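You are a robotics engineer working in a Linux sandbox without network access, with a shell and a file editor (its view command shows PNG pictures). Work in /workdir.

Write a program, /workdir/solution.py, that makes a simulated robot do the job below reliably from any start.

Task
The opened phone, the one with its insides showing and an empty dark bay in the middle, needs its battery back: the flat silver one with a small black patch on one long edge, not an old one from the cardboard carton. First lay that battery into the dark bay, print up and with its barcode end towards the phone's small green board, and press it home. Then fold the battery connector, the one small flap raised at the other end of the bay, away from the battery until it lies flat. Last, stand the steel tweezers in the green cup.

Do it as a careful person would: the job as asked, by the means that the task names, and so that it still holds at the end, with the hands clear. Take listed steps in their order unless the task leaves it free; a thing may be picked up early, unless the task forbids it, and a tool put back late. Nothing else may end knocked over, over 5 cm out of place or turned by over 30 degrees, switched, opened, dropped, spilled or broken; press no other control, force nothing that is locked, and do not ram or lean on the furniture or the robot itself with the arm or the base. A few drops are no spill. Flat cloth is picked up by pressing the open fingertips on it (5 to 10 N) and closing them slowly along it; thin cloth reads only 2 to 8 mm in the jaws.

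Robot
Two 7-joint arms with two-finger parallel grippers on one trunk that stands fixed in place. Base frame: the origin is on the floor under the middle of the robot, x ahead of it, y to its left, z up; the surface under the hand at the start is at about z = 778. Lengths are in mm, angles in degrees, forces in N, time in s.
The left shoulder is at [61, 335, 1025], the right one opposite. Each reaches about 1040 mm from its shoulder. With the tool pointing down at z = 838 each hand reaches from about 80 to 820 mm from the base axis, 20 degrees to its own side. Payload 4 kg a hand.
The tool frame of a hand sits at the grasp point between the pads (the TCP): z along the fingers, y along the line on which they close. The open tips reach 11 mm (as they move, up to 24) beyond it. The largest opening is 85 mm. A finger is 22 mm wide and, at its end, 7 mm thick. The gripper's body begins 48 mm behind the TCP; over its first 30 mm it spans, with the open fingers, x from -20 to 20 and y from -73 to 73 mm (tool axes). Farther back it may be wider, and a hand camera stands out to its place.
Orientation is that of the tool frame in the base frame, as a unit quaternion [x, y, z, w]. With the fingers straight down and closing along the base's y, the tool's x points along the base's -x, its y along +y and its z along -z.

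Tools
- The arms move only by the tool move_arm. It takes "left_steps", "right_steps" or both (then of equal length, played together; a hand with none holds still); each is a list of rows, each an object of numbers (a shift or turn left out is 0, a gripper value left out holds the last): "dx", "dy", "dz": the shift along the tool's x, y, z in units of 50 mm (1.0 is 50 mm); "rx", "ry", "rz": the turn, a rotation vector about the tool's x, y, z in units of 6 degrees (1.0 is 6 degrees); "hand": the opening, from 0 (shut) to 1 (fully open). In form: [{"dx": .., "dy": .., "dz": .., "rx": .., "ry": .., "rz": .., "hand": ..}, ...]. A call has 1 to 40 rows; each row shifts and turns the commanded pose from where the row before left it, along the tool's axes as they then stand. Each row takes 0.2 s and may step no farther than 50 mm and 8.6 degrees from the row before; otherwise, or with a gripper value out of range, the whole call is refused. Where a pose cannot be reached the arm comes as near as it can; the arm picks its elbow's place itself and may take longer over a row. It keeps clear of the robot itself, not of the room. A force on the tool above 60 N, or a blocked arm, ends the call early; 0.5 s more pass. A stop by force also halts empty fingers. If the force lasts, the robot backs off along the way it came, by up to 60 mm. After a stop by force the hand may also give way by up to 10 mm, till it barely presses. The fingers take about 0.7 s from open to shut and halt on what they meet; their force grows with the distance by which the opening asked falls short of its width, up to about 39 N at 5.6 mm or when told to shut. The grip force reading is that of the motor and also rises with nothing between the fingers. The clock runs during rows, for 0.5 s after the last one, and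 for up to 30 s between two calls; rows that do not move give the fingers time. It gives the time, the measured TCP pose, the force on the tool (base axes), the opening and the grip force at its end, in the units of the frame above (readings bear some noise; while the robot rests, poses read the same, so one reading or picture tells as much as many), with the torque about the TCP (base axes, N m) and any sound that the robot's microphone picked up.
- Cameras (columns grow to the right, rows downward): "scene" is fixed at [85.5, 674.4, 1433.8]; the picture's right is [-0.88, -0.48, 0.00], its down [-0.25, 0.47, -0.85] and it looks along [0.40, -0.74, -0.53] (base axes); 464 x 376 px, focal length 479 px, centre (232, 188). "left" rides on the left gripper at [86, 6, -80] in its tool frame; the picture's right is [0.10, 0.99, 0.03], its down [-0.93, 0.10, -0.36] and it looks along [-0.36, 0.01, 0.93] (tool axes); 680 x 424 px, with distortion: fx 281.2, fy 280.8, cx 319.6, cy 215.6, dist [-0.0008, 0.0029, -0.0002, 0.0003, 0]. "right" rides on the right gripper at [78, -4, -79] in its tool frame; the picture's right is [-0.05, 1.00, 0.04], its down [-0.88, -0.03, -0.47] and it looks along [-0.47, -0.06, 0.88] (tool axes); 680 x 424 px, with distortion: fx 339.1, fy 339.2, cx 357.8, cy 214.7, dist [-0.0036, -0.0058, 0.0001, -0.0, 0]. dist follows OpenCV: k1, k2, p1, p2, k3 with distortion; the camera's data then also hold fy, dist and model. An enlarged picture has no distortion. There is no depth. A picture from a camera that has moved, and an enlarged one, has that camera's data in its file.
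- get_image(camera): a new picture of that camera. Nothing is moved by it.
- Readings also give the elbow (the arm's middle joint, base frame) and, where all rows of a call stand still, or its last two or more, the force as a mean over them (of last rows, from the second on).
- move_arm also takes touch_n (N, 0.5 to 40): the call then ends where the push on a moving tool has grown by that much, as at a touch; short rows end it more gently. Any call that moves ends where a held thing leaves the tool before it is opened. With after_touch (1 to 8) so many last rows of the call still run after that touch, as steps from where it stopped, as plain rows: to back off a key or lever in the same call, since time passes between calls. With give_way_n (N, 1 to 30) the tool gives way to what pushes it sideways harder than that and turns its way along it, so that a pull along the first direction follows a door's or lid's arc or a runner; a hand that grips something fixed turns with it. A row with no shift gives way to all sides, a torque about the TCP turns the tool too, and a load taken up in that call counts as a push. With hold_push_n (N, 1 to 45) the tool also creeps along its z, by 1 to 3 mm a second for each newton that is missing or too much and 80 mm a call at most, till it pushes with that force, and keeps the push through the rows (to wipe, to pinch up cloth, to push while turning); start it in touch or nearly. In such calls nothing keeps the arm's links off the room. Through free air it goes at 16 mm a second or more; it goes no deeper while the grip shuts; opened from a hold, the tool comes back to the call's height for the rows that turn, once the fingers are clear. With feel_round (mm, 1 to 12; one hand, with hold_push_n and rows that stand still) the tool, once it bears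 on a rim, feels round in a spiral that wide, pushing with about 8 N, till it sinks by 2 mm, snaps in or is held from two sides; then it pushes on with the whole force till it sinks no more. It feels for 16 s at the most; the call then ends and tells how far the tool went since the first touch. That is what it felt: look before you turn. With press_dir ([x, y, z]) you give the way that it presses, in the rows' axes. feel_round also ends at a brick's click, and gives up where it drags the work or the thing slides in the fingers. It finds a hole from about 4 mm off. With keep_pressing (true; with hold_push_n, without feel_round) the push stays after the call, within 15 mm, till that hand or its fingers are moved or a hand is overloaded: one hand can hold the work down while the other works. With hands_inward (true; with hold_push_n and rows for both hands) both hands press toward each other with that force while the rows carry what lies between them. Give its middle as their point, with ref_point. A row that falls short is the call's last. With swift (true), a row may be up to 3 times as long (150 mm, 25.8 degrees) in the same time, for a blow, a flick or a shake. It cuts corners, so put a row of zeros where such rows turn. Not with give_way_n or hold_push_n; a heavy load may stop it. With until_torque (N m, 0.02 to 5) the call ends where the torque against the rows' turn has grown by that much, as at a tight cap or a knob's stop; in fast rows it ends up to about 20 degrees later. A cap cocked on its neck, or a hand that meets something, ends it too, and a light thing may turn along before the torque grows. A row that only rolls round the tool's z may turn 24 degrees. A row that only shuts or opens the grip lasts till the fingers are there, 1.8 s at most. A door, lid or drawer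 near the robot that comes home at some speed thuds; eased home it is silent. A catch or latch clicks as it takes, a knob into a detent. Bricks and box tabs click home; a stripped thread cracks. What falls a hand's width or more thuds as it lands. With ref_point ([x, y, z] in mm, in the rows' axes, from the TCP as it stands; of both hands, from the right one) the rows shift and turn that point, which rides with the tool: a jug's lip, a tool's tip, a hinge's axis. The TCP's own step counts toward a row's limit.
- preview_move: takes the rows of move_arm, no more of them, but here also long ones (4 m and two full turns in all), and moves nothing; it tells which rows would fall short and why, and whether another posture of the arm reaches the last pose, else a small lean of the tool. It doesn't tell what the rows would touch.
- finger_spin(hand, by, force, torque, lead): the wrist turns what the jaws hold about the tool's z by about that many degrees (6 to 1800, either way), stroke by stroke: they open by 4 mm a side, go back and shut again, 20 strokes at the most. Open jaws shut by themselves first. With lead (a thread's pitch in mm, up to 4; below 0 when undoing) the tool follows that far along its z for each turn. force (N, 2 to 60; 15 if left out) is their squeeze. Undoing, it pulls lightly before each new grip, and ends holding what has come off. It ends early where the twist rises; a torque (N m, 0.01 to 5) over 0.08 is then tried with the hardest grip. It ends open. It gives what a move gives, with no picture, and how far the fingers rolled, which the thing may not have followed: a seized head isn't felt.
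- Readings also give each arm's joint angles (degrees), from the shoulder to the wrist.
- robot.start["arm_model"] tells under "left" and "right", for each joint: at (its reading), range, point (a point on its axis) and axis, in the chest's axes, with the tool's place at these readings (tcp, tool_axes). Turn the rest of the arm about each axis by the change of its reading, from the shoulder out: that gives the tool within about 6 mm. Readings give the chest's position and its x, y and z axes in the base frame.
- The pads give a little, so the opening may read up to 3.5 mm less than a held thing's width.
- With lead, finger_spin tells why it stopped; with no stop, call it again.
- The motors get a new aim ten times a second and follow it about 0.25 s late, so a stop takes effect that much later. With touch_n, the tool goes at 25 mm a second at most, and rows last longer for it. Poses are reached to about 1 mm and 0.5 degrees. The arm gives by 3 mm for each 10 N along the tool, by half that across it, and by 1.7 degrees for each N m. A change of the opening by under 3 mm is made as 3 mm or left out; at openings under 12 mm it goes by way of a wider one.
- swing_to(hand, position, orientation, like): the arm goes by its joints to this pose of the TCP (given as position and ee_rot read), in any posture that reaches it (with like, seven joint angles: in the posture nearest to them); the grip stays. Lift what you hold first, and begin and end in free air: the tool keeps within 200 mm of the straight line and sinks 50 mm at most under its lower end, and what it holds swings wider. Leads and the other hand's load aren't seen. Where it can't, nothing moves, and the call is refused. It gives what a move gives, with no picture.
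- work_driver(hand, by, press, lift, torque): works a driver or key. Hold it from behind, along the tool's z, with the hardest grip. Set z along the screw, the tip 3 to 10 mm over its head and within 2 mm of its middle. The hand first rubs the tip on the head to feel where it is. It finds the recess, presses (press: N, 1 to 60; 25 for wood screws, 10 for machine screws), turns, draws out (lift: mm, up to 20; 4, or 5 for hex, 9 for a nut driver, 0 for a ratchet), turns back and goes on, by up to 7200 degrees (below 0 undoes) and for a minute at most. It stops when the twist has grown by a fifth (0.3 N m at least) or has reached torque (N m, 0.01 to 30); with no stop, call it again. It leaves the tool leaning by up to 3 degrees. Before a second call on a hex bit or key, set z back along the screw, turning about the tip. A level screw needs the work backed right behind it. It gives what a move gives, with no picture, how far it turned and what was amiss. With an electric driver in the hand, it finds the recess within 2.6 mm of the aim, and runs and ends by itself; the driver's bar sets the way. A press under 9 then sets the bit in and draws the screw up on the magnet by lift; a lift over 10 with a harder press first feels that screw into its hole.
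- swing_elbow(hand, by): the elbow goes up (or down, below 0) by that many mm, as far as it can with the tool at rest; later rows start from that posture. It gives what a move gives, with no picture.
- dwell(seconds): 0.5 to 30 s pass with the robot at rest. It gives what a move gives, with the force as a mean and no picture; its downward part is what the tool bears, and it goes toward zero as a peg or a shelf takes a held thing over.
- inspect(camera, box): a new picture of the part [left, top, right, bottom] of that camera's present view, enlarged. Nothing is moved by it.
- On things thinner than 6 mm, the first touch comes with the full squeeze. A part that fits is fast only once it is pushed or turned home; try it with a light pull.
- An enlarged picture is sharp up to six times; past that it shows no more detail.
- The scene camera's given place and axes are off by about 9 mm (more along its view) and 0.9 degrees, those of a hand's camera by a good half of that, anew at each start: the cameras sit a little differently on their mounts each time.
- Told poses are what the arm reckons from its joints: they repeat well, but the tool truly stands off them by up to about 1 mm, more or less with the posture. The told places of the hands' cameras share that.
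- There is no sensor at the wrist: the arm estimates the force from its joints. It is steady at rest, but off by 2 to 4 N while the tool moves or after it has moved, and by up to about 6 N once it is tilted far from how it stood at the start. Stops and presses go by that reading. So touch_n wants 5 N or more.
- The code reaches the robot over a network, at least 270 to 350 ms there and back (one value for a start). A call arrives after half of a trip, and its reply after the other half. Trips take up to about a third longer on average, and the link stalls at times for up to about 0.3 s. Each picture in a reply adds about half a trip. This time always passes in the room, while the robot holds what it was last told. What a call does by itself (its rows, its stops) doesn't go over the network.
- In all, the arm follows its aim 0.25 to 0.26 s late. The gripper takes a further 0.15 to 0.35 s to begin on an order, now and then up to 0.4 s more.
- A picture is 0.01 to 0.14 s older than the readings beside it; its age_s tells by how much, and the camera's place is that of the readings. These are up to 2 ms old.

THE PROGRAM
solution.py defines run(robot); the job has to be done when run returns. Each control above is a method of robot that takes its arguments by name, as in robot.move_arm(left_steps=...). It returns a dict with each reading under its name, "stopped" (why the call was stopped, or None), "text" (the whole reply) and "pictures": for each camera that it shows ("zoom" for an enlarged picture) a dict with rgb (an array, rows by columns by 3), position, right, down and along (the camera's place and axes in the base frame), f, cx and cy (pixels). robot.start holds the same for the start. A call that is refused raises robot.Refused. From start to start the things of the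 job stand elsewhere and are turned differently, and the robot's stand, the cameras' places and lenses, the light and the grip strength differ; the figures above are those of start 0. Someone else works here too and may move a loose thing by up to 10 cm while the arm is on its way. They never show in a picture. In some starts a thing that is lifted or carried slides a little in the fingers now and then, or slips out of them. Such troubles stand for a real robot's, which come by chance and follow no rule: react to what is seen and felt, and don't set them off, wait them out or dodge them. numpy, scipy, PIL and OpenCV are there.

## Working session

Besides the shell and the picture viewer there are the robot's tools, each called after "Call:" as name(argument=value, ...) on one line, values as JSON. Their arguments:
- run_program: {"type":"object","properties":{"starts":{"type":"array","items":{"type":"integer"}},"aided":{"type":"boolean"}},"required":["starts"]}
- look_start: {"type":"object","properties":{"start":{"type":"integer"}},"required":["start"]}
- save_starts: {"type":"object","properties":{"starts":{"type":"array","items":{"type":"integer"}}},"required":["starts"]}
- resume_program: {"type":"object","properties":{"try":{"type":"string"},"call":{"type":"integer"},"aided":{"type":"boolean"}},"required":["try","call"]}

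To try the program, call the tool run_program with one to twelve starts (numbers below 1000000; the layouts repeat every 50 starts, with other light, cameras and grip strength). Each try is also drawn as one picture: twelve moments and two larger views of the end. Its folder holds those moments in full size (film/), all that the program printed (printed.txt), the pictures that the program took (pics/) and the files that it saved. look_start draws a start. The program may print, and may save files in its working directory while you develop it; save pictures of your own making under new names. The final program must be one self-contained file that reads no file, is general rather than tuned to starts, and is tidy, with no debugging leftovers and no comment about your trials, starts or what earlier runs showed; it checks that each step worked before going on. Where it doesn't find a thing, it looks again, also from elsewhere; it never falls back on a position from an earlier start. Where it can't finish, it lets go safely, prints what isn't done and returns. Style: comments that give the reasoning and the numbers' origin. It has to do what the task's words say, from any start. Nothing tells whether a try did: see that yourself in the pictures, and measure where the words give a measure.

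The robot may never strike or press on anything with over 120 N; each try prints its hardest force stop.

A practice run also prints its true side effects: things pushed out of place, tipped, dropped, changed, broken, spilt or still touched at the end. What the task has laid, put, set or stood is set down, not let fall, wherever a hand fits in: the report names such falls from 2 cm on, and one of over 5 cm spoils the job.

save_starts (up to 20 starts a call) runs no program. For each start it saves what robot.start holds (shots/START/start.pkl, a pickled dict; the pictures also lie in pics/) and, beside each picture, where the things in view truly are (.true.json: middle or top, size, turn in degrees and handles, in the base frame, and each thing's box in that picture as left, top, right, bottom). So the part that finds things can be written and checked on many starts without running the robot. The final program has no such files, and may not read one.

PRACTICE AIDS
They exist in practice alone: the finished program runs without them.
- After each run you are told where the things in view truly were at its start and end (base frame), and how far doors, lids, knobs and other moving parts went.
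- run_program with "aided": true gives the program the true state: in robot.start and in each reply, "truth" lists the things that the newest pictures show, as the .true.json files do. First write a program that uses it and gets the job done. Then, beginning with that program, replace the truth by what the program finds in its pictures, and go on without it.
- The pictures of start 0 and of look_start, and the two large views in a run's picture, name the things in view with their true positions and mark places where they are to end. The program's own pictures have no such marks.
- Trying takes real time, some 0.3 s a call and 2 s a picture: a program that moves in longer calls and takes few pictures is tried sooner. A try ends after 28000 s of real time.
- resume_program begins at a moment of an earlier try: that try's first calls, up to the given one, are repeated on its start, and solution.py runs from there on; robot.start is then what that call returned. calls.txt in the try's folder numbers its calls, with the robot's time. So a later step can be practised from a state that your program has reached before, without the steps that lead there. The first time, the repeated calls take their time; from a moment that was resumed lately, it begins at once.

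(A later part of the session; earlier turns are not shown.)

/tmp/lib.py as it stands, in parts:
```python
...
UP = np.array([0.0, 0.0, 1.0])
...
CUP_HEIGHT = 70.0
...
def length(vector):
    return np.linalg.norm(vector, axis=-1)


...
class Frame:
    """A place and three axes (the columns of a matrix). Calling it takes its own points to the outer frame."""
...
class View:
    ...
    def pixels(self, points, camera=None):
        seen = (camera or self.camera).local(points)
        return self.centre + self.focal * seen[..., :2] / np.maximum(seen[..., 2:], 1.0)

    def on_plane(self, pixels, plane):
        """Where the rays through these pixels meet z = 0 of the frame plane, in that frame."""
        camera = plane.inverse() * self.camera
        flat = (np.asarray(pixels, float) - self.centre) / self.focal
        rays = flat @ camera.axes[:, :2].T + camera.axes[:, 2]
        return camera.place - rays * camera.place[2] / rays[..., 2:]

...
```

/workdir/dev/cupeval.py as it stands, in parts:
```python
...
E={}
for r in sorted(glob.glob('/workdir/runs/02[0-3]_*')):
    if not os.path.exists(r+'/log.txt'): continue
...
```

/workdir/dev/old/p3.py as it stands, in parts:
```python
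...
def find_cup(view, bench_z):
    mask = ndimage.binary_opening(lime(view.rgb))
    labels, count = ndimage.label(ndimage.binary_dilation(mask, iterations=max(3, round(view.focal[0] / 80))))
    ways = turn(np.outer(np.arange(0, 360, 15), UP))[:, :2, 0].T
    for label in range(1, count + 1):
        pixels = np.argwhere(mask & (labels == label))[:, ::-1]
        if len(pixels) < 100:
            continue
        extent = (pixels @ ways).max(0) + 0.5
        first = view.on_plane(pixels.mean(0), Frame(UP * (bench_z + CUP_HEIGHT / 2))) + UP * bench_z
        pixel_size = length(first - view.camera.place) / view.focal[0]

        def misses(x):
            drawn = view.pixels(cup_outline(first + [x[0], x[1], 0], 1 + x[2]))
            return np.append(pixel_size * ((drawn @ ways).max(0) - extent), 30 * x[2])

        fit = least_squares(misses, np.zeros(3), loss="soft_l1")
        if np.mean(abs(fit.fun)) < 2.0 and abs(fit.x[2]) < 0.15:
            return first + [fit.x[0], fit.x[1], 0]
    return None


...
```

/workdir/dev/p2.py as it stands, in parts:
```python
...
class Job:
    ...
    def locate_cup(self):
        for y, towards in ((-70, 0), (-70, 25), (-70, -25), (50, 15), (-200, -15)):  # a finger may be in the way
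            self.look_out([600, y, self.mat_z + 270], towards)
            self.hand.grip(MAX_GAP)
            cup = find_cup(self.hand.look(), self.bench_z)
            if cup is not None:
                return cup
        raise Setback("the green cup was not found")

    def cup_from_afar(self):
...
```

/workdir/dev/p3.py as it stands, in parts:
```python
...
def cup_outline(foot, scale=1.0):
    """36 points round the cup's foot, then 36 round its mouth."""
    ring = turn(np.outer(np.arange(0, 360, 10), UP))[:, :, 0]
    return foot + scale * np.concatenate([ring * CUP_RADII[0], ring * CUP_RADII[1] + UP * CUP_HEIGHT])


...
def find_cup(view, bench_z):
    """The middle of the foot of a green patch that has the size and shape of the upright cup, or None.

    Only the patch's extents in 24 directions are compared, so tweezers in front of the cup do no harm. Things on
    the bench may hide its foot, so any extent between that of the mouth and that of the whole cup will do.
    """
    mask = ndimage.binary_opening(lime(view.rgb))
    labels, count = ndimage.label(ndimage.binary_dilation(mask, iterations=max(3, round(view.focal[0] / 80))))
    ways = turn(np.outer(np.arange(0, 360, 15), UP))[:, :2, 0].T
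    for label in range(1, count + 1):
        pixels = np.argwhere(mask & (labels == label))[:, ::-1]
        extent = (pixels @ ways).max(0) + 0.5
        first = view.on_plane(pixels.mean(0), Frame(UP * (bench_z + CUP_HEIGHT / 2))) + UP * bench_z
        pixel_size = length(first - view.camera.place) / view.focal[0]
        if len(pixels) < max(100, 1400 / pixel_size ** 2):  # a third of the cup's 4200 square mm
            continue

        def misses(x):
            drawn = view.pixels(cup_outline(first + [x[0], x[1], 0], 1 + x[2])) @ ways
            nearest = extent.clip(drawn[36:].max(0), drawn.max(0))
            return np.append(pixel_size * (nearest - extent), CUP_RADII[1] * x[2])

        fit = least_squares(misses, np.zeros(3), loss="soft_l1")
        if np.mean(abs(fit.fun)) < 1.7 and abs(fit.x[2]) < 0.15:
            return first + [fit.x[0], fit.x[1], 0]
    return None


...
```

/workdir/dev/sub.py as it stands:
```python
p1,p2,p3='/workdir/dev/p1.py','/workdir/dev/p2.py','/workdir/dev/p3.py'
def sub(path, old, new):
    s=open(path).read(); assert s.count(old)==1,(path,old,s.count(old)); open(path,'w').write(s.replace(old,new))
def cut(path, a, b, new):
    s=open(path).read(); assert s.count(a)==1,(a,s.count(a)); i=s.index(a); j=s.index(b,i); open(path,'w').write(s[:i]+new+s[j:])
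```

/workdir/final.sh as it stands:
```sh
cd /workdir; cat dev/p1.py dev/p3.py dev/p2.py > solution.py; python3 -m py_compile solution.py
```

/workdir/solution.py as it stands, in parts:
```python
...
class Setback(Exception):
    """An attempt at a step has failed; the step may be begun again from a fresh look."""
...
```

Call:
run_program(starts=[22,72,122,53,75,76,55,56])

```text
start 22: the program ran to its end; ended at 222 s after 113 calls; force stops 0; side effects: none; picture: runs/027_start22/film.png
truly, at the start (base frame, mm): opened phone middle [399.0, 93.0, 783.0], turned -90.0 degrees; battery connector middle [421.0, 113.0, 791.0], turned to 93.9 degrees (shut 0.0, open 100.0); steel tweezers middle [439.0, -73.0, 784.0], turned 21.0 degrees; green cup middle [828.0, -256.0, 812.0], turned 9.0 degrees; soldering iron middle [341.0, -252.0, 851.0], turned -171.0 degrees; flat black brush middle [448.0, -199.0, 790.0], turned 23.0 degrees; taped camera module middle [375.0, 295.0, 897.0], turned 2.0 degrees; old battery middle [432.0, -291.0, 806.0], turned 2.0 degrees; cleaning toothbrush middle [426.0, -162.0, 789.0], turned 1.0 degrees; old battery middle [435.0, -297.0, 806.0], turned 2.0 degrees; pink precision screwdriver middle [433.0, -137.0, 787.0], turned -178.0 degrees; old battery middle [437.0, -302.0, 806.0], turned 2.0 degrees; grey precision screwdriver middle [407.0, -119.0, 788.0], turned -169.0 degrees; soldering iron stand middle [375.0, -246.0, 817.0], turned -90.0 degrees; scrap circuit board middle [405.0, -209.0, 781.0], turned -88.0 degrees; old battery middle [433.0, -307.0, 806.0], turned 2.0 degrees
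truly, at the end (base frame, mm): opened phone middle [399.0, 93.0, 783.0], turned -90.0 degrees; steel tweezers middle [843.0, -258.0, 838.0], turned -176.0 degrees; green cup middle [828.0, -256.0, 812.0], turned 9.0 degrees; carded battery middle [465.0, 433.0, 942.0], turned -96.0 degrees; thin tape roll middle [598.0, -105.0, 796.0], turned -88.0 degrees; ribbon cable middle [564.0, -65.0, 783.0], turned -91.0 degrees; clear phone case middle [577.0, -11.0, 787.0], turned -89.0 degrees; phone middle frame middle [541.0, 32.0, 794.0], turned -89.0 degrees; charging flex cable middle [568.0, -130.0, 784.0], turned -88.0 degrees; black charger middle [560.0, -155.0, 790.0], turned 12.0 degrees; glue tube middle [558.0, -229.0, 818.0], turned 18.0 degrees; pink screwdriver swivel cap middle [490.0, -135.0, 787.0], turned to 0.1 degrees (shut 0.0, open 360.0); green display box middle [475.0, 367.0, 886.0], turned -87.0 degrees; masking tape roll middle [705.0, 37.0, 797.0], turned -87.0 degrees; rubber band middle [478.0, -97.0, 781.0], turned -88.0 degrees; grey screwdriver swivel cap middle [459.0, -109.0, 789.0], turned to 0.0 degrees (shut 0.0, open 360.0)
truly, parts that move: battery connector turns from 0 (shut) to 100 (open) degrees: 93.9 at the start, -0 to 93.9 on the way, -0 at the end; display connector turns from 0 (shut) to 100 (open) degrees: -0 at the start, -0 to -0 on the way, -0 at the end; phone power key slides from 0 (shut) to 1 (open) mm: -0 at the start, -0 to -0 on the way, -0 at the end; steel tweezers leg turns from 0 (shut) to 5 (open) degrees: -0 at the start, -0 to 5.1 on the way, -0 at the end; phone volume key slides from 0 (shut) to 1 (open) mm: -0 at the start, -0 to -0 on the way, -0 at the end; grey screwdriver swivel cap turns from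 0 (shut) to 360 (open) degrees: 0 at the start, 0 to 0 on the way, 0 at the end; pink screwdriver swivel cap turns from 0 (shut) to 360 (open) degrees: 0.1 at the start, 0.1 to 0.1 on the way, 0.1 at the end

start 72: the program ran to its end; ended at 227 s after 120 calls; force stops 0; side effects: none; picture: runs/027_start72/film.png
truly, at the start (base frame, mm): opened phone middle [399.0, 93.0, 783.0], turned -90.0 degrees; battery connector middle [421.0, 113.0, 791.0], turned to 93.9 degrees (shut 0.0, open 100.0); steel tweezers middle [439.0, -73.0, 784.0], turned 21.0 degrees; green cup middle [828.0, -256.0, 812.0], turned 9.0 degrees; taped camera module middle [375.0, 295.0, 897.0], turned 2.0 degrees; lens sticker strip middle [423.0, 300.0, 860.0], turned 2.0 degrees; soldering iron middle [341.0, -252.0, 851.0], turned -171.0 degrees; blue sticker middle [327.0, 296.0, 866.0], turned 2.0 degrees; green display box middle [475.0, 367.0, 886.0], turned -87.0 degrees; carded battery middle [465.0, 433.0, 942.0], turned -96.0 degrees; green display box middle [475.0, 367.0, 848.0], turned -87.0 degrees; old battery middle [432.0, -291.0, 806.0], turned 2.0 degrees; old battery middle [435.0, -297.0, 806.0], turned 2.0 degrees; flat black brush middle [448.0, -199.0, 790.0], turned 23.0 degrees; old battery middle [437.0, -302.0, 806.0], turned 2.0 degrees; old battery middle [433.0, -307.0, 806.0], turned 2.0 degrees
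truly, at the end (base frame, mm): opened phone middle [398.0, 93.0, 783.0], turned -90.0 degrees; steel tweezers middle [843.0, -257.0, 838.0], turned -174.0 degrees; green cup middle [828.0, -256.0, 812.0], turned 10.0 degrees; carded battery middle [465.0, 433.0, 942.0], turned -96.0 degrees; thin tape roll middle [598.0, -105.0, 796.0], turned -88.0 degrees; ribbon cable middle [564.0, -65.0, 783.0], turned -91.0 degrees; clear phone case middle [577.0, -11.0, 787.0], turned -89.0 degrees; phone middle frame middle [541.0, 32.0, 794.0], turned -89.0 degrees; charging flex cable middle [568.0, -130.0, 784.0], turned -88.0 degrees; black charger middle [560.0, -155.0, 790.0], turned 12.0 degrees; glue tube middle [558.0, -229.0, 818.0], turned 18.0 degrees; pink screwdriver swivel cap middle [490.0, -135.0, 787.0], turned to 0.1 degrees (shut 0.0, open 360.0); green display box middle [475.0, 367.0, 886.0], turned -87.0 degrees; masking tape roll middle [705.0, 37.0, 797.0], turned -87.0 degrees; rubber band middle [478.0, -97.0, 781.0], turned -88.0 degrees; grey screwdriver swivel cap middle [459.0, -109.0, 789.0], turned to 0.0 degrees (shut 0.0, open 360.0)
truly, parts that move: battery connector turns from 0 (shut) to 100 (open) degrees: 93.9 at the start, -0 to 93.9 on the way, -0 at the end; display connector turns from 0 (shut) to 100 (open) degrees: -0 at the start, -0 to -0 on the way, -0 at the end; phone power key slides from 0 (shut) to 1 (open) mm: -0 at the start, -0 to -0 on the way, -0 at the end; steel tweezers leg turns from 0 (shut) to 5 (open) degrees: -0 at the start, -0 to 5.1 on the way, -0 at the end; phone volume key slides from 0 (shut) to 1 (open) mm: -0 at the start, -0 to -0 on the way, -0 at the end; grey screwdriver swivel cap turns from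 0 (shut) to 360 (open) degrees: 0 at the start, 0 to 0 on the way, 0 at the end; pink screwdriver swivel cap turns from 0 (shut) to 360 (open) degrees: 0.1 at the start, 0.1 to 0.1 on the way, 0.1 at the end

start 122: the program ran to its end; ended at 302 s after 153 calls; force stops 0; side effects: none; picture: runs/027_start122/film.png
truly, at the start (base frame, mm): opened phone middle [399.0, 93.0, 783.0], turned -90.0 degrees; battery connector middle [421.0, 113.0, 791.0], turned to 93.9 degrees (shut 0.0, open 100.0); steel tweezers middle [439.0, -73.0, 784.0], turned 21.0 degrees; green cup middle [828.0, -256.0, 812.0], turned 9.0 degrees; taped camera module middle [375.0, 295.0, 897.0], turned 2.0 degrees; lens sticker strip middle [423.0, 300.0, 860.0], turned 2.0 degrees; blue sticker middle [327.0, 296.0, 866.0], turned 2.0 degrees; green display box middle [475.0, 367.0, 886.0], turned -87.0 degrees; carded battery middle [465.0, 433.0, 942.0], turned -96.0 degrees; green display box middle [475.0, 367.0, 848.0], turned -87.0 degrees; pry card middle [375.0, 197.0, 780.0], turned -8.0 degrees; screen protector pack middle [490.0, 259.0, 791.0], turned -87.0 degrees; soldering iron middle [341.0, -252.0, 851.0], turned -171.0 degrees; main board middle [399.0, 142.0, 784.0], turned -88.0 degrees; phone volume key middle [361.0, 138.0, 784.0], slid to -0.0 (shut 0.0, open 1.0); display connector middle [391.0, 119.0, 785.0], turned to -0.0 degrees (shut 0.0, open 100.0)
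truly, at the end (base frame, mm): opened phone middle [399.0, 93.0, 783.0], turned -90.0 degrees; steel tweezers middle [844.0, -258.0, 838.0], turned -177.0 degrees; green cup middle [828.0, -256.0, 812.0], turned 9.0 degrees; carded battery middle [465.0, 433.0, 942.0], turned -96.0 degrees; thin tape roll middle [598.0, -105.0, 796.0], turned -88.0 degrees; ribbon cable middle [564.0, -65.0, 783.0], turned -91.0 degrees; clear phone case middle [577.0, -11.0, 787.0], turned -89.0 degrees; phone middle frame middle [541.0, 32.0, 794.0], turned -89.0 degrees; charging flex cable middle [568.0, -130.0, 784.0], turned -88.0 degrees; black charger middle [560.0, -155.0, 790.0], turned 12.0 degrees; glue tube middle [558.0, -229.0, 818.0], turned 18.0 degrees; pink screwdriver swivel cap middle [490.0, -135.0, 787.0], turned to 0.1 degrees (shut 0.0, open 360.0); green display box middle [475.0, 367.0, 886.0], turned -87.0 degrees; masking tape roll middle [705.0, 37.0, 797.0], turned -87.0 degrees; rubber band middle [478.0, -97.0, 781.0], turned -88.0 degrees; grey screwdriver swivel cap middle [459.0, -109.0, 789.0], turned to 0.0 degrees (shut 0.0, open 360.0)
truly, parts that move: battery connector turns from 0 (shut) to 100 (open) degrees: 93.9 at the start, -0 to 93.9 on the way, -0 at the end; phone volume key slides from 0 (shut) to 1 (open) mm: -0 at the start, -0 to -0 on the way, -0 at the end; display connector turns from 0 (shut) to 100 (open) degrees: -0 at the start, -0 to -0 on the way, -0 at the end; grey screwdriver swivel cap turns from 0 (shut) to 360 (open) degrees: 0 at the start, 0 to 0 on the way, 0 at the end; pink screwdriver swivel cap turns from 0 (shut) to 360 (open) degrees: 0.1 at the start, 0.1 to 0.1 on the way, 0.1 at the end; phone power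 key slides from 0 (shut) to 1 (open) mm: -0 at the start, -0 to -0 on the way, -0 at the end; steel tweezers leg turns from 0 (shut) to 5 (open) degrees: -0 at the start, -0 to 5.1 on the way, -0 at the end
setback: a move was cut short: stopped in row 5 (right hand): the held thing left the tool; the commanded pose is now the measured one
setback: a move was cut short: stopped in row 13 (right hand): the held thing left the tool; the commanded pose is now the measured one

start 53: the program ran to its end; ended at 294 s after 142 calls; force stops 0; side effects: none; picture: runs/027_start53/film.png
truly, at the start (base frame, mm): opened phone middle [421.0, 138.0, 788.0], turned -88.0 degrees; battery connector middle [443.0, 159.0, 796.0], turned to 91.0 degrees (shut 0.0, open 100.0); steel tweezers middle [466.0, -28.0, 790.0], turned 25.0 degrees; green cup middle [918.0, -107.0, 817.0], turned 163.0 degrees; soldering iron middle [372.0, -208.0, 856.0], turned -170.0 degrees; taped camera module middle [392.0, 339.0, 902.0], turned 4.0 degrees; grey precision screwdriver middle [434.0, -74.0, 793.0], turned -167.0 degrees; pink precision screwdriver middle [461.0, -91.0, 792.0], turned -177.0 degrees; cleaning toothbrush middle [454.0, -116.0, 794.0], turned 2.0 degrees; flat black brush middle [477.0, -153.0, 796.0], turned 25.0 degrees; grey screwdriver swivel cap middle [487.0, -62.0, 794.0], turned to 0.0 degrees (shut 0.0, open 360.0); pink screwdriver swivel cap middle [518.0, -88.0, 793.0], turned to 0.1 degrees (shut 0.0, open 360.0); metal spudger middle [483.0, -81.0, 786.0], turned -167.0 degrees; scrap circuit board middle [435.0, -163.0, 786.0], turned -87.0 degrees; steel tweezers leg middle [468.0, -34.0, 790.0], turned to -0.0 degrees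 (shut 0.0, open 5.0); blue sticker middle [344.0, 339.0, 871.0], turned 4.0 degrees
truly, at the end (base frame, mm): opened phone middle [422.0, 138.0, 788.0], turned -88.0 degrees; steel tweezers middle [935.0, -107.0, 843.0], turned -170.0 degrees; green cup middle [919.0, -107.0, 817.0], turned 164.0 degrees; carded battery middle [484.0, 475.0, 947.0], turned -120.0 degrees; thin tape roll middle [626.0, -54.0, 802.0], turned -87.0 degrees; glue tube middle [590.0, -179.0, 825.0], turned 20.0 degrees; black charger middle [588.0, -106.0, 795.0], turned 14.0 degrees; charging flex cable middle [596.0, -81.0, 789.0], turned -86.0 degrees; ribbon cable middle [590.0, -15.0, 788.0], turned -89.0 degrees; pink screwdriver swivel cap middle [518.0, -88.0, 793.0], turned to 0.1 degrees (shut 0.0, open 360.0); taped camera module middle [392.0, 339.0, 902.0], turned 4.0 degrees; lilac cable box middle [607.0, -184.0, 798.0], turned -86.0 degrees; green display box middle [491.0, 414.0, 893.0], turned -86.0 degrees; grey screwdriver swivel cap middle [487.0, -62.0, 794.0], turned to 0.0 degrees (shut 0.0, open 360.0); rubber band middle [505.0, -50.0, 786.0], turned -86.0 degrees; clear phone case middle [602.0, 39.0, 792.0], turned -87.0 degrees
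truly, parts that move: battery connector turns from 0 (shut) to 100 (open) degrees: 91 at the start, -0 to 91 on the way, -0 at the end; grey screwdriver swivel cap turns from 0 (shut) to 360 (open) degrees: 0 at the start, 0 to 0 on the way, 0 at the end; pink screwdriver swivel cap turns from 0 (shut) to 360 (open) degrees: 0.1 at the start, 0.1 to 0.1 on the way, 0.1 at the end; steel tweezers leg turns from 0 (shut) to 5 (open) degrees: -0 at the start, -0 to 5.1 on the way, -0 at the end; phone power key slides from 0 (shut) to 1 (open) mm: -0 at the start, -0 to -0 on the way, -0 at the end; display connector turns from 0 (shut) to 100 (open) degrees: -0 at the start, -0 to -0 on the way, -0 at the end; phone volume key slides from 0 (shut) to 1 (open) mm: -0 at the start, -0 to -0 on the way, -0 at the end; sim tray catch slides from 0 (shut) to 1 (open) mm: -0 at the start, -0 to -0 on the way, -0 at the end
setback: a move was cut short: stopped in row 5 (right hand): the held thing left the tool; the commanded pose is now the measured one
setback: a move was cut short: stopped in row 8 (right hand): the held thing left the tool; the commanded pose is now the measured one

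start 75: the program ran to its end; ended at 241 s after 141 calls; force stops 0; side effects: none; picture: runs/027_start75/film.png
truly, at the start (base frame, mm): opened phone middle [478.0, 58.0, 792.0], turned -90.0 degrees; battery connector middle [500.0, 77.0, 801.0], turned to 99.3 degrees (shut 0.0, open 100.0); steel tweezers middle [528.0, -106.0, 794.0], turned 16.0 degrees; green cup middle [909.0, -33.0, 822.0], turned 140.0 degrees; taped camera module middle [453.0, 260.0, 906.0], turned 2.0 degrees; blue sticker middle [405.0, 261.0, 876.0], turned 2.0 degrees; lens sticker strip middle [501.0, 265.0, 870.0], turned 2.0 degrees; green display box middle [553.0, 332.0, 897.0], turned -87.0 degrees; soldering iron middle [420.0, -287.0, 860.0], turned -171.0 degrees; carded battery middle [541.0, 400.0, 951.0], turned -117.0 degrees; pry card middle [454.0, 162.0, 790.0], turned -8.0 degrees; grey precision screwdriver middle [486.0, -154.0, 798.0], turned -168.0 degrees; green display box middle [553.0, 333.0, 858.0], turned -87.0 degrees; phone volume key middle [440.0, 103.0, 794.0], slid to -0.0 (shut 0.0, open 1.0); pink precision screwdriver middle [512.0, -172.0, 797.0], turned -178.0 degrees; phone battery middle [467.0, -70.0, 791.0], turned 95.0 degrees
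truly, at the end (base frame, mm): opened phone middle [478.0, 58.0, 792.0], turned -90.0 degrees; battery connector middle [500.0, 85.0, 794.0], turned to -0.0 degrees (shut 0.0, open 100.0); steel tweezers middle [923.0, -31.0, 847.0], turned -157.0 degrees; green cup middle [908.0, -34.0, 822.0], turned 141.0 degrees; phone middle frame middle [620.0, -3.0, 803.0], turned -89.0 degrees; carded battery middle [541.0, 400.0, 951.0], turned -117.0 degrees; ribbon cable middle [643.0, -99.0, 792.0], turned -91.0 degrees; clear phone case middle [656.0, -46.0, 796.0], turned -89.0 degrees; thin tape roll middle [690.0, -117.0, 801.0], turned -101.0 degrees; grey screwdriver swivel cap middle [539.0, -143.0, 798.0], turned to 0.0 degrees (shut 0.0, open 360.0); rubber band middle [558.0, -132.0, 790.0], turned -88.0 degrees; pink screwdriver swivel cap middle [570.0, -170.0, 797.0], turned to 0.1 degrees (shut 0.0, open 360.0); sim tray middle [578.0, 17.0, 792.0], turned -73.0 degrees; silicone repair mat middle [561.0, -6.0, 789.0], turned -88.0 degrees; charging flex cable middle [648.0, -165.0, 793.0], turned -88.0 degrees; phone back cover middle [579.0, 28.0, 791.0], turned -89.0 degrees
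truly, parts that move: battery connector turns from 0 (shut) to 100 (open) degrees: 99.3 at the start, -0 to 99.3 on the way, -0 at the end; phone volume key slides from 0 (shut) to 1 (open) mm: -0 at the start, -0 to -0 on the way, -0 at the end; grey screwdriver swivel cap turns from 0 (shut) to 360 (open) degrees: 0 at the start, 0 to 0 on the way, 0 at the end; steel tweezers leg turns from 0 (shut) to 5 (open) degrees: -0 at the start, -0 to 5.1 on the way, 5.1 at the end; phone power key slides from 0 (shut) to 1 (open) mm: -0 at the start, -0 to -0 on the way, -0 at the end; display connector turns from 0 (shut) to 100 (open) degrees: -0 at the start, -0 to -0 on the way, -0 at the end; pink screwdriver swivel cap turns from 0 (shut) to 360 (open) degrees: 0.1 at the start, 0.1 to 0.1 on the way, 0.1 at the end

start 76: the program ran to its end; ended at 226 s after 127 calls; force stops 0; side effects: none; picture: runs/027_start76/film.png
truly, at the start (base frame, mm): opened phone middle [424.0, 152.0, 777.0], turned -86.0 degrees; battery connector middle [445.0, 174.0, 785.0], turned to 92.1 degrees (shut 0.0, open 100.0); steel tweezers middle [483.0, -9.0, 779.0], turned 20.0 degrees; green cup middle [888.0, 115.0, 806.0], turned 12.0 degrees; soldering iron middle [390.0, -196.0, 845.0], turned -167.0 degrees; taped camera module middle [386.0, 351.0, 891.0], turned 6.0 degrees; cleaning toothbrush middle [469.0, -101.0, 783.0], turned 5.0 degrees; flat black brush middle [493.0, -136.0, 785.0], turned 27.0 degrees; grey precision screwdriver middle [447.0, -59.0, 783.0], turned -165.0 degrees; pink precision screwdriver middle [474.0, -75.0, 781.0], turned -174.0 degrees; grey screwdriver swivel cap middle [499.0, -45.0, 783.0], turned to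 0.0 degrees (shut 0.0, open 360.0); scrap circuit board middle [452.0, -149.0, 775.0], turned -84.0 degrees; soldering iron stand middle [424.0, -187.0, 812.0], turned -86.0 degrees; old battery middle [485.0, -229.0, 800.0], turned 6.0 degrees; blue sticker middle [338.0, 349.0, 861.0], turned 6.0 degrees; metal spudger middle [496.0, -64.0, 775.0], turned -165.0 degrees
truly, at the end (base frame, mm): opened phone middle [424.0, 151.0, 777.0], turned -86.0 degrees; battery connector middle [444.0, 178.0, 779.0], turned to -0.0 degrees (shut 0.0, open 100.0); steel tweezers middle [903.0, 121.0, 832.0], turned -153.0 degrees; green cup middle [888.0, 116.0, 806.0], turned 12.0 degrees; carded battery middle [468.0, 498.0, 936.0], turned -70.0 degrees; glue tube middle [606.0, -157.0, 812.0], turned 22.0 degrees; thin tape roll middle [637.0, -31.0, 791.0], turned -84.0 degrees; black charger middle [603.0, -84.0, 784.0], turned 16.0 degrees; charging flex cable middle [609.0, -59.0, 778.0], turned -84.0 degrees; pink screwdriver swivel cap middle [532.0, -69.0, 782.0], turned to 0.1 degrees (shut 0.0, open 360.0); lilac cable box middle [624.0, -162.0, 786.0], turned -84.0 degrees; ribbon cable middle [600.0, 6.0, 777.0], turned -87.0 degrees; grey screwdriver swivel cap middle [499.0, -45.0, 783.0], turned to 0.0 degrees (shut 0.0, open 360.0); taped camera module middle [386.0, 351.0, 891.0], turned 6.0 degrees; rubber band middle [517.0, -32.0, 775.0], turned -84.0 degrees; rubber band middle [545.0, -159.0, 780.0], turned -84.0 degrees
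truly, parts that move: battery connector turns from 0 (shut) to 100 (open) degrees: 92.1 at the start, -0 to 92.1 on the way, -0 at the end; grey screwdriver swivel cap turns from 0 (shut) to 360 (open) degrees: 0 at the start, 0 to 0 on the way, 0 at the end; steel tweezers leg turns from 0 (shut) to 5 (open) degrees: -0 at the start, -0 to 5.1 on the way, -0 at the end; display connector turns from 0 (shut) to 100 (open) degrees: -0 at the start, -0 to -0 on the way, -0 at the end; phone power key slides from 0 (shut) to 1 (open) mm: -0 at the start, -0 to -0 on the way, -0 at the end; phone volume key slides from 0 (shut) to 1 (open) mm: -0 at the start, -0 to -0 on the way, -0 at the end; sim tray catch slides from 0 (shut) to 1 (open) mm: -0 at the start, -0 to -0 on the way, -0 at the end; pink screwdriver swivel cap turns from 0 (shut) to 360 (open) degrees: 0.1 at the start, 0.1 to 0.1 on the way, 0.1 at the end

start 55: the program ran to its end; ended at 228 s after 124 calls; force stops 0; side effects: none; picture: runs/027_start55/film.png
truly, at the start (base frame, mm): opened phone middle [454.0, 145.0, 777.0], turned -90.0 degrees; battery connector middle [476.0, 164.0, 785.0], turned to 93.5 degrees (shut 0.0, open 100.0); steel tweezers middle [495.0, -27.0, 778.0], turned 16.0 degrees; green cup middle [981.0, -18.0, 806.0], turned 68.0 degrees; soldering iron middle [391.0, -199.0, 845.0], turned -172.0 degrees; taped camera module middle [432.0, 347.0, 891.0], turned 2.0 degrees; blue sticker middle [384.0, 349.0, 860.0], turned 2.0 degrees; lens sticker strip middle [480.0, 351.0, 854.0], turned 2.0 degrees; old battery middle [482.0, -240.0, 800.0], turned 2.0 degrees; old battery middle [485.0, -245.0, 800.0], turned 2.0 degrees; soldering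 iron stand middle [426.0, -194.0, 811.0], turned -90.0 degrees; old battery middle [487.0, -250.0, 800.0], turned 2.0 degrees; old battery middle [483.0, -256.0, 800.0], turned 2.0 degrees; flat black brush middle [499.0, -148.0, 784.0], turned 23.0 degrees; old battery middle [485.0, -261.0, 800.0], turned 2.0 degrees; old battery middle [487.0, -266.0, 800.0], turned 2.0 degrees
truly, at the end (base frame, mm): opened phone middle [454.0, 145.0, 777.0], turned -90.0 degrees; steel tweezers middle [997.0, -14.0, 832.0], turned -153.0 degrees; green cup middle [982.0, -18.0, 806.0], turned 68.0 degrees; glue tube middle [610.0, -178.0, 813.0], turned 18.0 degrees; thin tape roll middle [651.0, -55.0, 790.0], turned -89.0 degrees; black charger middle [612.0, -105.0, 784.0], turned 11.0 degrees; carded battery middle [525.0, 488.0, 936.0], turned -119.0 degrees; charging flex cable middle [620.0, -80.0, 777.0], turned -88.0 degrees; pink screwdriver swivel cap middle [542.0, -85.0, 781.0], turned to 0.1 degrees (shut 0.0, open 360.0); ribbon cable middle [617.0, -15.0, 777.0], turned -91.0 degrees; grey screwdriver swivel cap middle [512.0, -58.0, 783.0], turned to -0.0 degrees (shut 0.0, open 360.0); rubber band middle [531.0, -46.0, 775.0], turned -88.0 degrees; lilac cable box middle [627.0, -184.0, 786.0], turned -88.0 degrees; metal spudger middle [507.0, -77.0, 775.0], turned -170.0 degrees; pink precision screwdriver middle [484.0, -86.0, 781.0], turned -179.0 degrees; rubber band middle [548.0, -175.0, 779.0], turned -89.0 degrees
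truly, parts that move: battery connector turns from 0 (shut) to 100 (open) degrees: 93.5 at the start, -0 to 93.5 on the way, -0 at the end; steel tweezers leg turns from 0 (shut) to 5 (open) degrees: -0 at the start, -0 to 5.1 on the way, -0 at the end; grey screwdriver swivel cap turns from 0 (shut) to 360 (open) degrees: 0 at the start, 0 to 0 on the way, -0 at the end; phone power key slides from 0 (shut) to 1 (open) mm: -0 at the start, -0 to -0 on the way, -0 at the end; display connector turns from 0 (shut) to 100 (open) degrees: -0 at the start, -0 to -0 on the way, -0 at the end; phone volume key slides from 0 (shut) to 1 (open) mm: -0 at the start, -0 to -0 on the way, -0 at the end; sim tray catch slides from 0 (shut) to 1 (open) mm: -0 at the start, -0 to -0 on the way, -0 at the end; pink screwdriver swivel cap turns from 0 (shut) to 360 (open) degrees: 0.1 at the start, 0.1 to 0.1 on the way, 0.1 at the end

start 56: the program ran to its end; ended at 190 s after 104 calls; force stops 0; side effects: none; picture: runs/027_start56/film.png
truly, at the start (base frame, mm): opened phone middle [451.0, 21.0, 794.0], turned -99.0 degrees; steel tweezers middle [467.0, -148.0, 795.0], turned 10.0 degrees; green cup middle [786.0, -193.0, 823.0], turned -46.0 degrees; taped camera module middle [458.0, 224.0, 908.0], turned -7.0 degrees; blue sticker middle [411.0, 232.0, 877.0], turned -7.0 degrees; soldering iron middle [340.0, -311.0, 862.0], turned -180.0 degrees; lens sticker strip middle [506.0, 221.0, 872.0], turned -7.0 degrees; phone volume key middle [420.0, 71.0, 795.0], slid to -0.0 (shut 0.0, open 1.0); display connector middle [447.0, 48.0, 796.0], turned to -0.0 degrees (shut 0.0, open 100.0); main board middle [458.0, 69.0, 795.0], turned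 -97.0 degrees; pry card middle [443.0, 127.0, 791.0], turned -17.0 degrees; green display box middle [568.0, 280.0, 899.0], turned -96.0 degrees; grey precision screwdriver middle [425.0, -190.0, 799.0], turned -177.0 degrees; carded battery middle [571.0, 351.0, 953.0], turned -120.0 degrees; phone battery middle [424.0, -105.0, 793.0], turned -96.0 degrees; pink precision screwdriver middle [448.0, -212.0, 798.0], turned 173.0 degrees
truly, at the end (base frame, mm): opened phone middle [451.0, 21.0, 794.0], turned -99.0 degrees; steel tweezers middle [802.0, -194.0, 849.0], turned -172.0 degrees; green cup middle [787.0, -193.0, 823.0], turned -46.0 degrees; phone middle frame middle [581.0, -62.0, 805.0], turned -98.0 degrees; clear phone case middle [611.0, -110.0, 798.0], turned -98.0 degrees; sim tray middle [543.0, -36.0, 794.0], turned -82.0 degrees; phone back cover middle [546.0, -25.0, 793.0], turned -98.0 degrees; silicone repair mat middle [523.0, -56.0, 791.0], turned -97.0 degrees; ribbon cable middle [590.0, -161.0, 794.0], turned -100.0 degrees; dead circuit board middle [639.0, 13.0, 793.0], turned -97.0 degrees; thin tape roll middle [617.0, -205.0, 808.0], turned -97.0 degrees; masking tape roll middle [740.0, -76.0, 807.0], turned -97.0 degrees; board cover middle [547.0, 22.0, 794.0], turned -98.0 degrees; carded battery middle [571.0, 351.0, 953.0], turned -120.0 degrees; blue phone middle [736.0, -66.0, 792.0], turned -97.0 degrees; rubber band middle [500.0, -179.0, 792.0], turned -97.0 degrees
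truly, parts that move: phone volume key slides from 0 (shut) to 1 (open) mm: -0 at the start, -0 to -0 on the way, -0 at the end; display connector turns from 0 (shut) to 100 (open) degrees: -0 at the start, -0 to -0 on the way, -0 at the end; steel tweezers leg turns from 0 (shut) to 5 (open) degrees: -0 at the start, -0 to 5.1 on the way, -0 at the end; grey screwdriver swivel cap turns from 0 (shut) to 360 (open) degrees: 0 at the start, 0 to 0 on the way, 0 at the end; phone power key slides from 0 (shut) to 1 (open) mm: -0 at the start, -0 to -0 on the way, -0 at the end; battery connector turns from 0 (shut) to 100 (open) degrees: 96 at the start, -0 to 96 on the way, -0 at the end; pink screwdriver swivel cap turns from 0 (shut) to 360 (open) degrees: 0.1 at the start, 0.1 to 0.1 on the way, 0.1 at the end
```

```bash
cd /workdir/dev; PYTHONPATH=. python3 - <<'E'
from sub import *
p3='/workdir/dev/p3.py'
sub(p3,'''        extent = (pixels @ ways).max(0) + 0.5
        first = view.on_plane(pixels.mean(0), Frame(UP * (bench_z + CUP_HEIGHT / 2))) + UP * bench_z
        pixel_size = length(first - view.camera.place) / view.focal[0]
        if len(pixels) < max(100, 1400 / pixel_size ** 2):  # a third of the cup's 4200 square mm
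            continue
''','''        if len(pixels) < max(100, 0.4 * cv2.contourArea(cv2.convexHull(np.int32(pixels)))):  # specks, or not solid
            continue
        extent = (pixels @ ways).max(0) + 0.5
        first = view.on_plane(pixels.mean(0), Frame(UP * (bench_z + CUP_HEIGHT / 2))) + UP * bench_z
        pixel_size = length(first - view.camera.place) / view.focal[0]
''')
E
cd ..; cat dev/p1.py dev/p3.py > /tmp/lib.py; sed -i 's/02\[0-3\]_/02[0-37]_/' dev/cupeval.py; python3 dev/cupeval.py; grep -n "carry_to_cup" -A28 runs/027_start22/log.txt | cut -c1-200
```

```text
020_start13 85 near [  1.  617.9]
020_start14 152 far [2.4 5.1]
020_start17 118 far [4.1 5.6]
020_start17 119 zoom [4.4 5.1]
022_start51 97 zoom [5.  4.8]
023_start70017 96 far [nan nan]
023_start70017 99 far [nan nan]
023_start70017 129 far [nan nan]
023_start70017 132 far [nan nan]
027_start122 124 far [nan 1.7]
027_start122 151 far [nan 0.9]
027_start122 153 zoom [nan 0.7]
027_start22 84 far [nan 2.9]
027_start22 111 far [nan 2.9]
027_start22 113 zoom [nan 1.6]
027_start72 90 far [nan 0.5]
027_start72 118 far [nan 0.7]
027_start72 120 zoom [nan 2.4]
027_start76 125 far [5.3 4. ]
027_start76 127 zoom [5.3 4.6]
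1012 scene [np.float64(41.35448612301381), np.float64(42.02475358413021)]
far 77 [10  4] [1.68 1.94] [5.29 5.57]
near 37 [0 0] [ 1.14 17.76] [  4.36 617.85]
zoom 37 [3 0] [2.03 2.07] [5.31 5.08]
scene 52 [0 0] [15.01 15.  ] [41.35 42.02]
084_right.json [ 837.64 -252.69  777.  ] [ 828. -256.  777.]
088_right.json [ 834.27 -252.02  777.  ] [ 828. -256.  777.]
091_right.json [ 841.03 -255.39  777.  ] [ 828. -256.  777.]
095_right.json [ 836.19 -252.99  777.  ] [ 828. -256.  777.]
098_right.json [ 838.71 -252.1   777.  ] [ 828. -256.  777.]
103_right.json [ 836.83 -252.16  777.  ] [ 828. -256.  777.]
135:== carry_to_cup [830.89 -258.13 776.44] [-94.72 0. 23.28]
136-#100 r t190 [524.1, -25.5, 900.0] F [-0.7, 1.7, -1.1] g 3.10 32.40 j [22 42 -22 75 16 66 1]
137-#101 r t194 [681.8, -273.4, 976.1] F [0.7, 2.3, 0.5] g 3.10 33.10 j [-57 61 -72 102 9 11 60]
138-find_cup view102 -> [830.19 -256.91 776.44] (0.0s)
139-find_cup view-1 -> [827. -256.03 776.44] (0.0s)
140-#104 r t198 [823.7, -257.5, 968.8] F [-0.8, 0.5, 0.9] g 3.10 32.30 j [-21 54 -42 100 -17 -42 44]
141-find_cup view-1 -> [826.56 -255.26 776.44] (0.0s)
142:= carry_to_cup [830.19 -256.91 776.44]
143-== put_in_cup [830.19 -256.91 776.44] [-94.72 0. 23.28]
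144-#106 r t204 [826.4, -257.8, 877.3] F [-0.2, -1.2, 2.1] g 3.10 32.70 j [-19 65 -40 99 -8 -51 40] stopped in row 21 (right hand): TOUCH's li
145-#107 r t206 [826.2, -257.6, 877.3] F [-0.6, -1.0, 1.4] g 44.90 0.00 j [-19 65 -40 99 -8 -51 40]
146-#108 r t208 [764.6, -263.9, 912.7] F [-1.1, -0.1, 0.0] g 44.90 0.10 j [-22 58 -42 112 -9 -56 39]
147-#109 r t216 [599.2, -70.6, 1049.6] F [-0.4, 0.1, -1.6] g 44.90 0.10 j [51 30 35 74 -10 62 161]
148-#110 r t218 [599.2, -70.6, 1049.5] F [-0.4, 0.1, -1.5] g 84.70 0.10 j [51 30 35 74 -10 62 161]
149-find_cup view111 -> [831.17 -257.77 776.44] (0.0s)
150-#112 r t221 [599.8, -70.6, 1049.3] F [0.3, 2.5, -0.6] g 84.70 0.10 j [57 41 48 60 -13 80 123]
151-find_cup view113 -> [830.08 -256.12 776.44] (0.0s)
152-cup_is_empty view113 -> False (0.0s)
```

View /workdir/runs/027_start22/film.png

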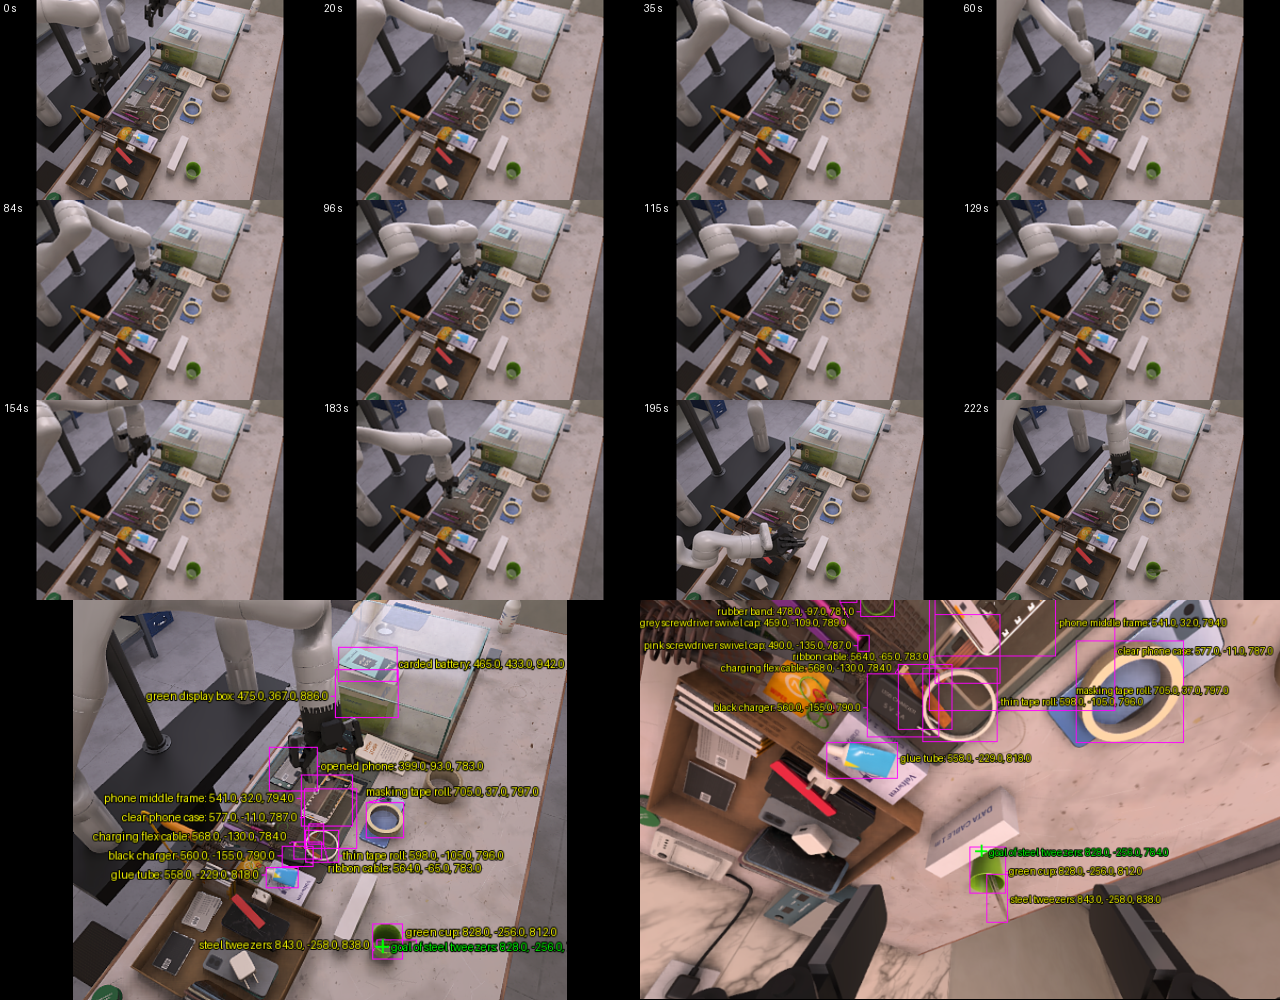

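```bash
cd /workdir/dev; PYTHONPATH=. python3 - <<'E'
from sub import *
p3='/workdir/dev/p3.py'
sub(p3,'''        if len(pixels) < max(100, 0.4 * cv2.contourArea(cv2.convexHull(np.int32(pixels)))):  # specks, or not solid
''','''        if len(pixels) < 100:
''')
sub(p3,'''        if np.mean(abs(fit.fun)) < 1.7 and abs(fit.x[2]) < 0.15:
            return first + [fit.x[0], fit.x[1], 0]
''','''        foot = first + [fit.x[0], fit.x[1], 0]
        area = cv2.contourArea(cv2.convexHull(np.float32(view.pixels(cup_outline(foot)))))
        if np.mean(abs(fit.fun)) < 1.7 and abs(fit.x[2]) < 0.15 and len(pixels) > 0.4 * area:
            return foot
''')
E
cd ..; cat dev/p1.py dev/p3.py > /tmp/lib.py; python3 dev/cupeval.py | grep -v ^027; sed -n '/^def find_cup/,/^def cup_is/p' dev/p3.py
```

```text
020_start14 152 far [2.4 5.1]
020_start17 118 far [4.1 5.6]
020_start17 119 zoom [4.4 5.1]
022_start51 97 zoom [5.  4.8]
023_start70017 96 far [nan nan]
023_start70017 99 far [nan nan]
023_start70017 129 far [nan nan]
023_start70017 132 far [nan nan]
1012 scene [np.float64(41.35448612301381), np.float64(42.02475358413021)]
far 77 [10  4] [1.68 1.94] [5.29 5.57]
near 37 [0 0] [1.14 1.09] [4.36 2.32]
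zoom 37 [3 0] [2.03 2.07] [5.31 5.08]
scene 52 [0 0] [15.01 15.  ] [41.35 42.02]
084_right.json [ 837.64 -252.69  777.  ] [ 828. -256.  777.]
088_right.json [ 834.27 -252.02  777.  ] [ 828. -256.  777.]
091_right.json [ 841.03 -255.39  777.  ] [ 828. -256.  777.]
095_right.json [ 836.19 -252.99  777.  ] [ 828. -256.  777.]
098_right.json [ 838.71 -252.1   777.  ] [ 828. -256.  777.]
103_right.json [ 836.83 -252.16  777.  ] [ 828. -256.  777.]
def find_cup(view, bench_z):
    """The middle of the foot of a green patch that has the size and shape of the upright cup, or None.

    Only the patch's extents in 24 directions are compared, so tweezers in front of the cup do no harm. Things on
    the bench may hide its foot, so any extent between that of the mouth and that of the whole cup will do.
    """
    mask = ndimage.binary_opening(lime(view.rgb))
    labels, count = ndimage.label(ndimage.binary_dilation(mask, iterations=max(3, round(view.focal[0] / 80))))
    ways = turn(np.outer(np.arange(0, 360, 15), UP))[:, :2, 0].T
    for label in range(1, count + 1):
        pixels = np.argwhere(mask & (labels == label))[:, ::-1]
        if len(pixels) < 100:
            continue
        extent = (pixels @ ways).max(0) + 0.5
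        first = view.on_plane(pixels.mean(0), Frame(UP * (bench_z + CUP_HEIGHT / 2))) + UP * bench_z
        pixel_size = length(first - view.camera.place) / view.focal[0]

        def misses(x):
            drawn = view.pixels(cup_outline(first + [x[0], x[1], 0], 1 + x[2])) @ ways
            nearest = extent.clip(drawn[36:].max(0), drawn.max(0))
            return np.append(pixel_size * (nearest - extent), CUP_RADII[1] * x[2])

        fit = least_squares(misses, np.zeros(3), loss="soft_l1")
        foot = first + [fit.x[0], fit.x[1], 0]
        area = cv2.contourArea(cv2.convexHull(np.float32(view.pixels(cup_outline(foot)))))
        if np.mean(abs(fit.fun)) < 1.7 and abs(fit.x[2]) < 0.15 and len(pixels) > 0.4 * area:
            return foot
    return None


def cup_is_empty(view, foot):
```

```bash
cd /workdir/dev; PYTHONPATH=. python3 - <<'E'
from sub import *
p3='/workdir/dev/p3.py';p2='/workdir/dev/p2.py'
sub(p3,'''        fit = least_squares(misses, np.zeros(3), loss="soft_l1")
        foot =''','''        # The cup fits within about a millimetre and, glare and all, fills over half of its outline with green.
        fit = least_squares(misses, np.zeros(3), loss="soft_l1")
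        foot =''')
sub(p2,'''            if cup is not None:
                break
        else:
            raise Setback("the cup is no longer in sight")''','''            if cup is not None and length(cup - site.place) < 130:  # it may have been moved by up to 100
                break
        else:
            raise Setback("the cup is no longer in sight")''')
E
cd ..; bash final.sh; cp solution.py dev/final_v2.py; awk 'length>120' solution.py | wc -l
```

```text
0
```

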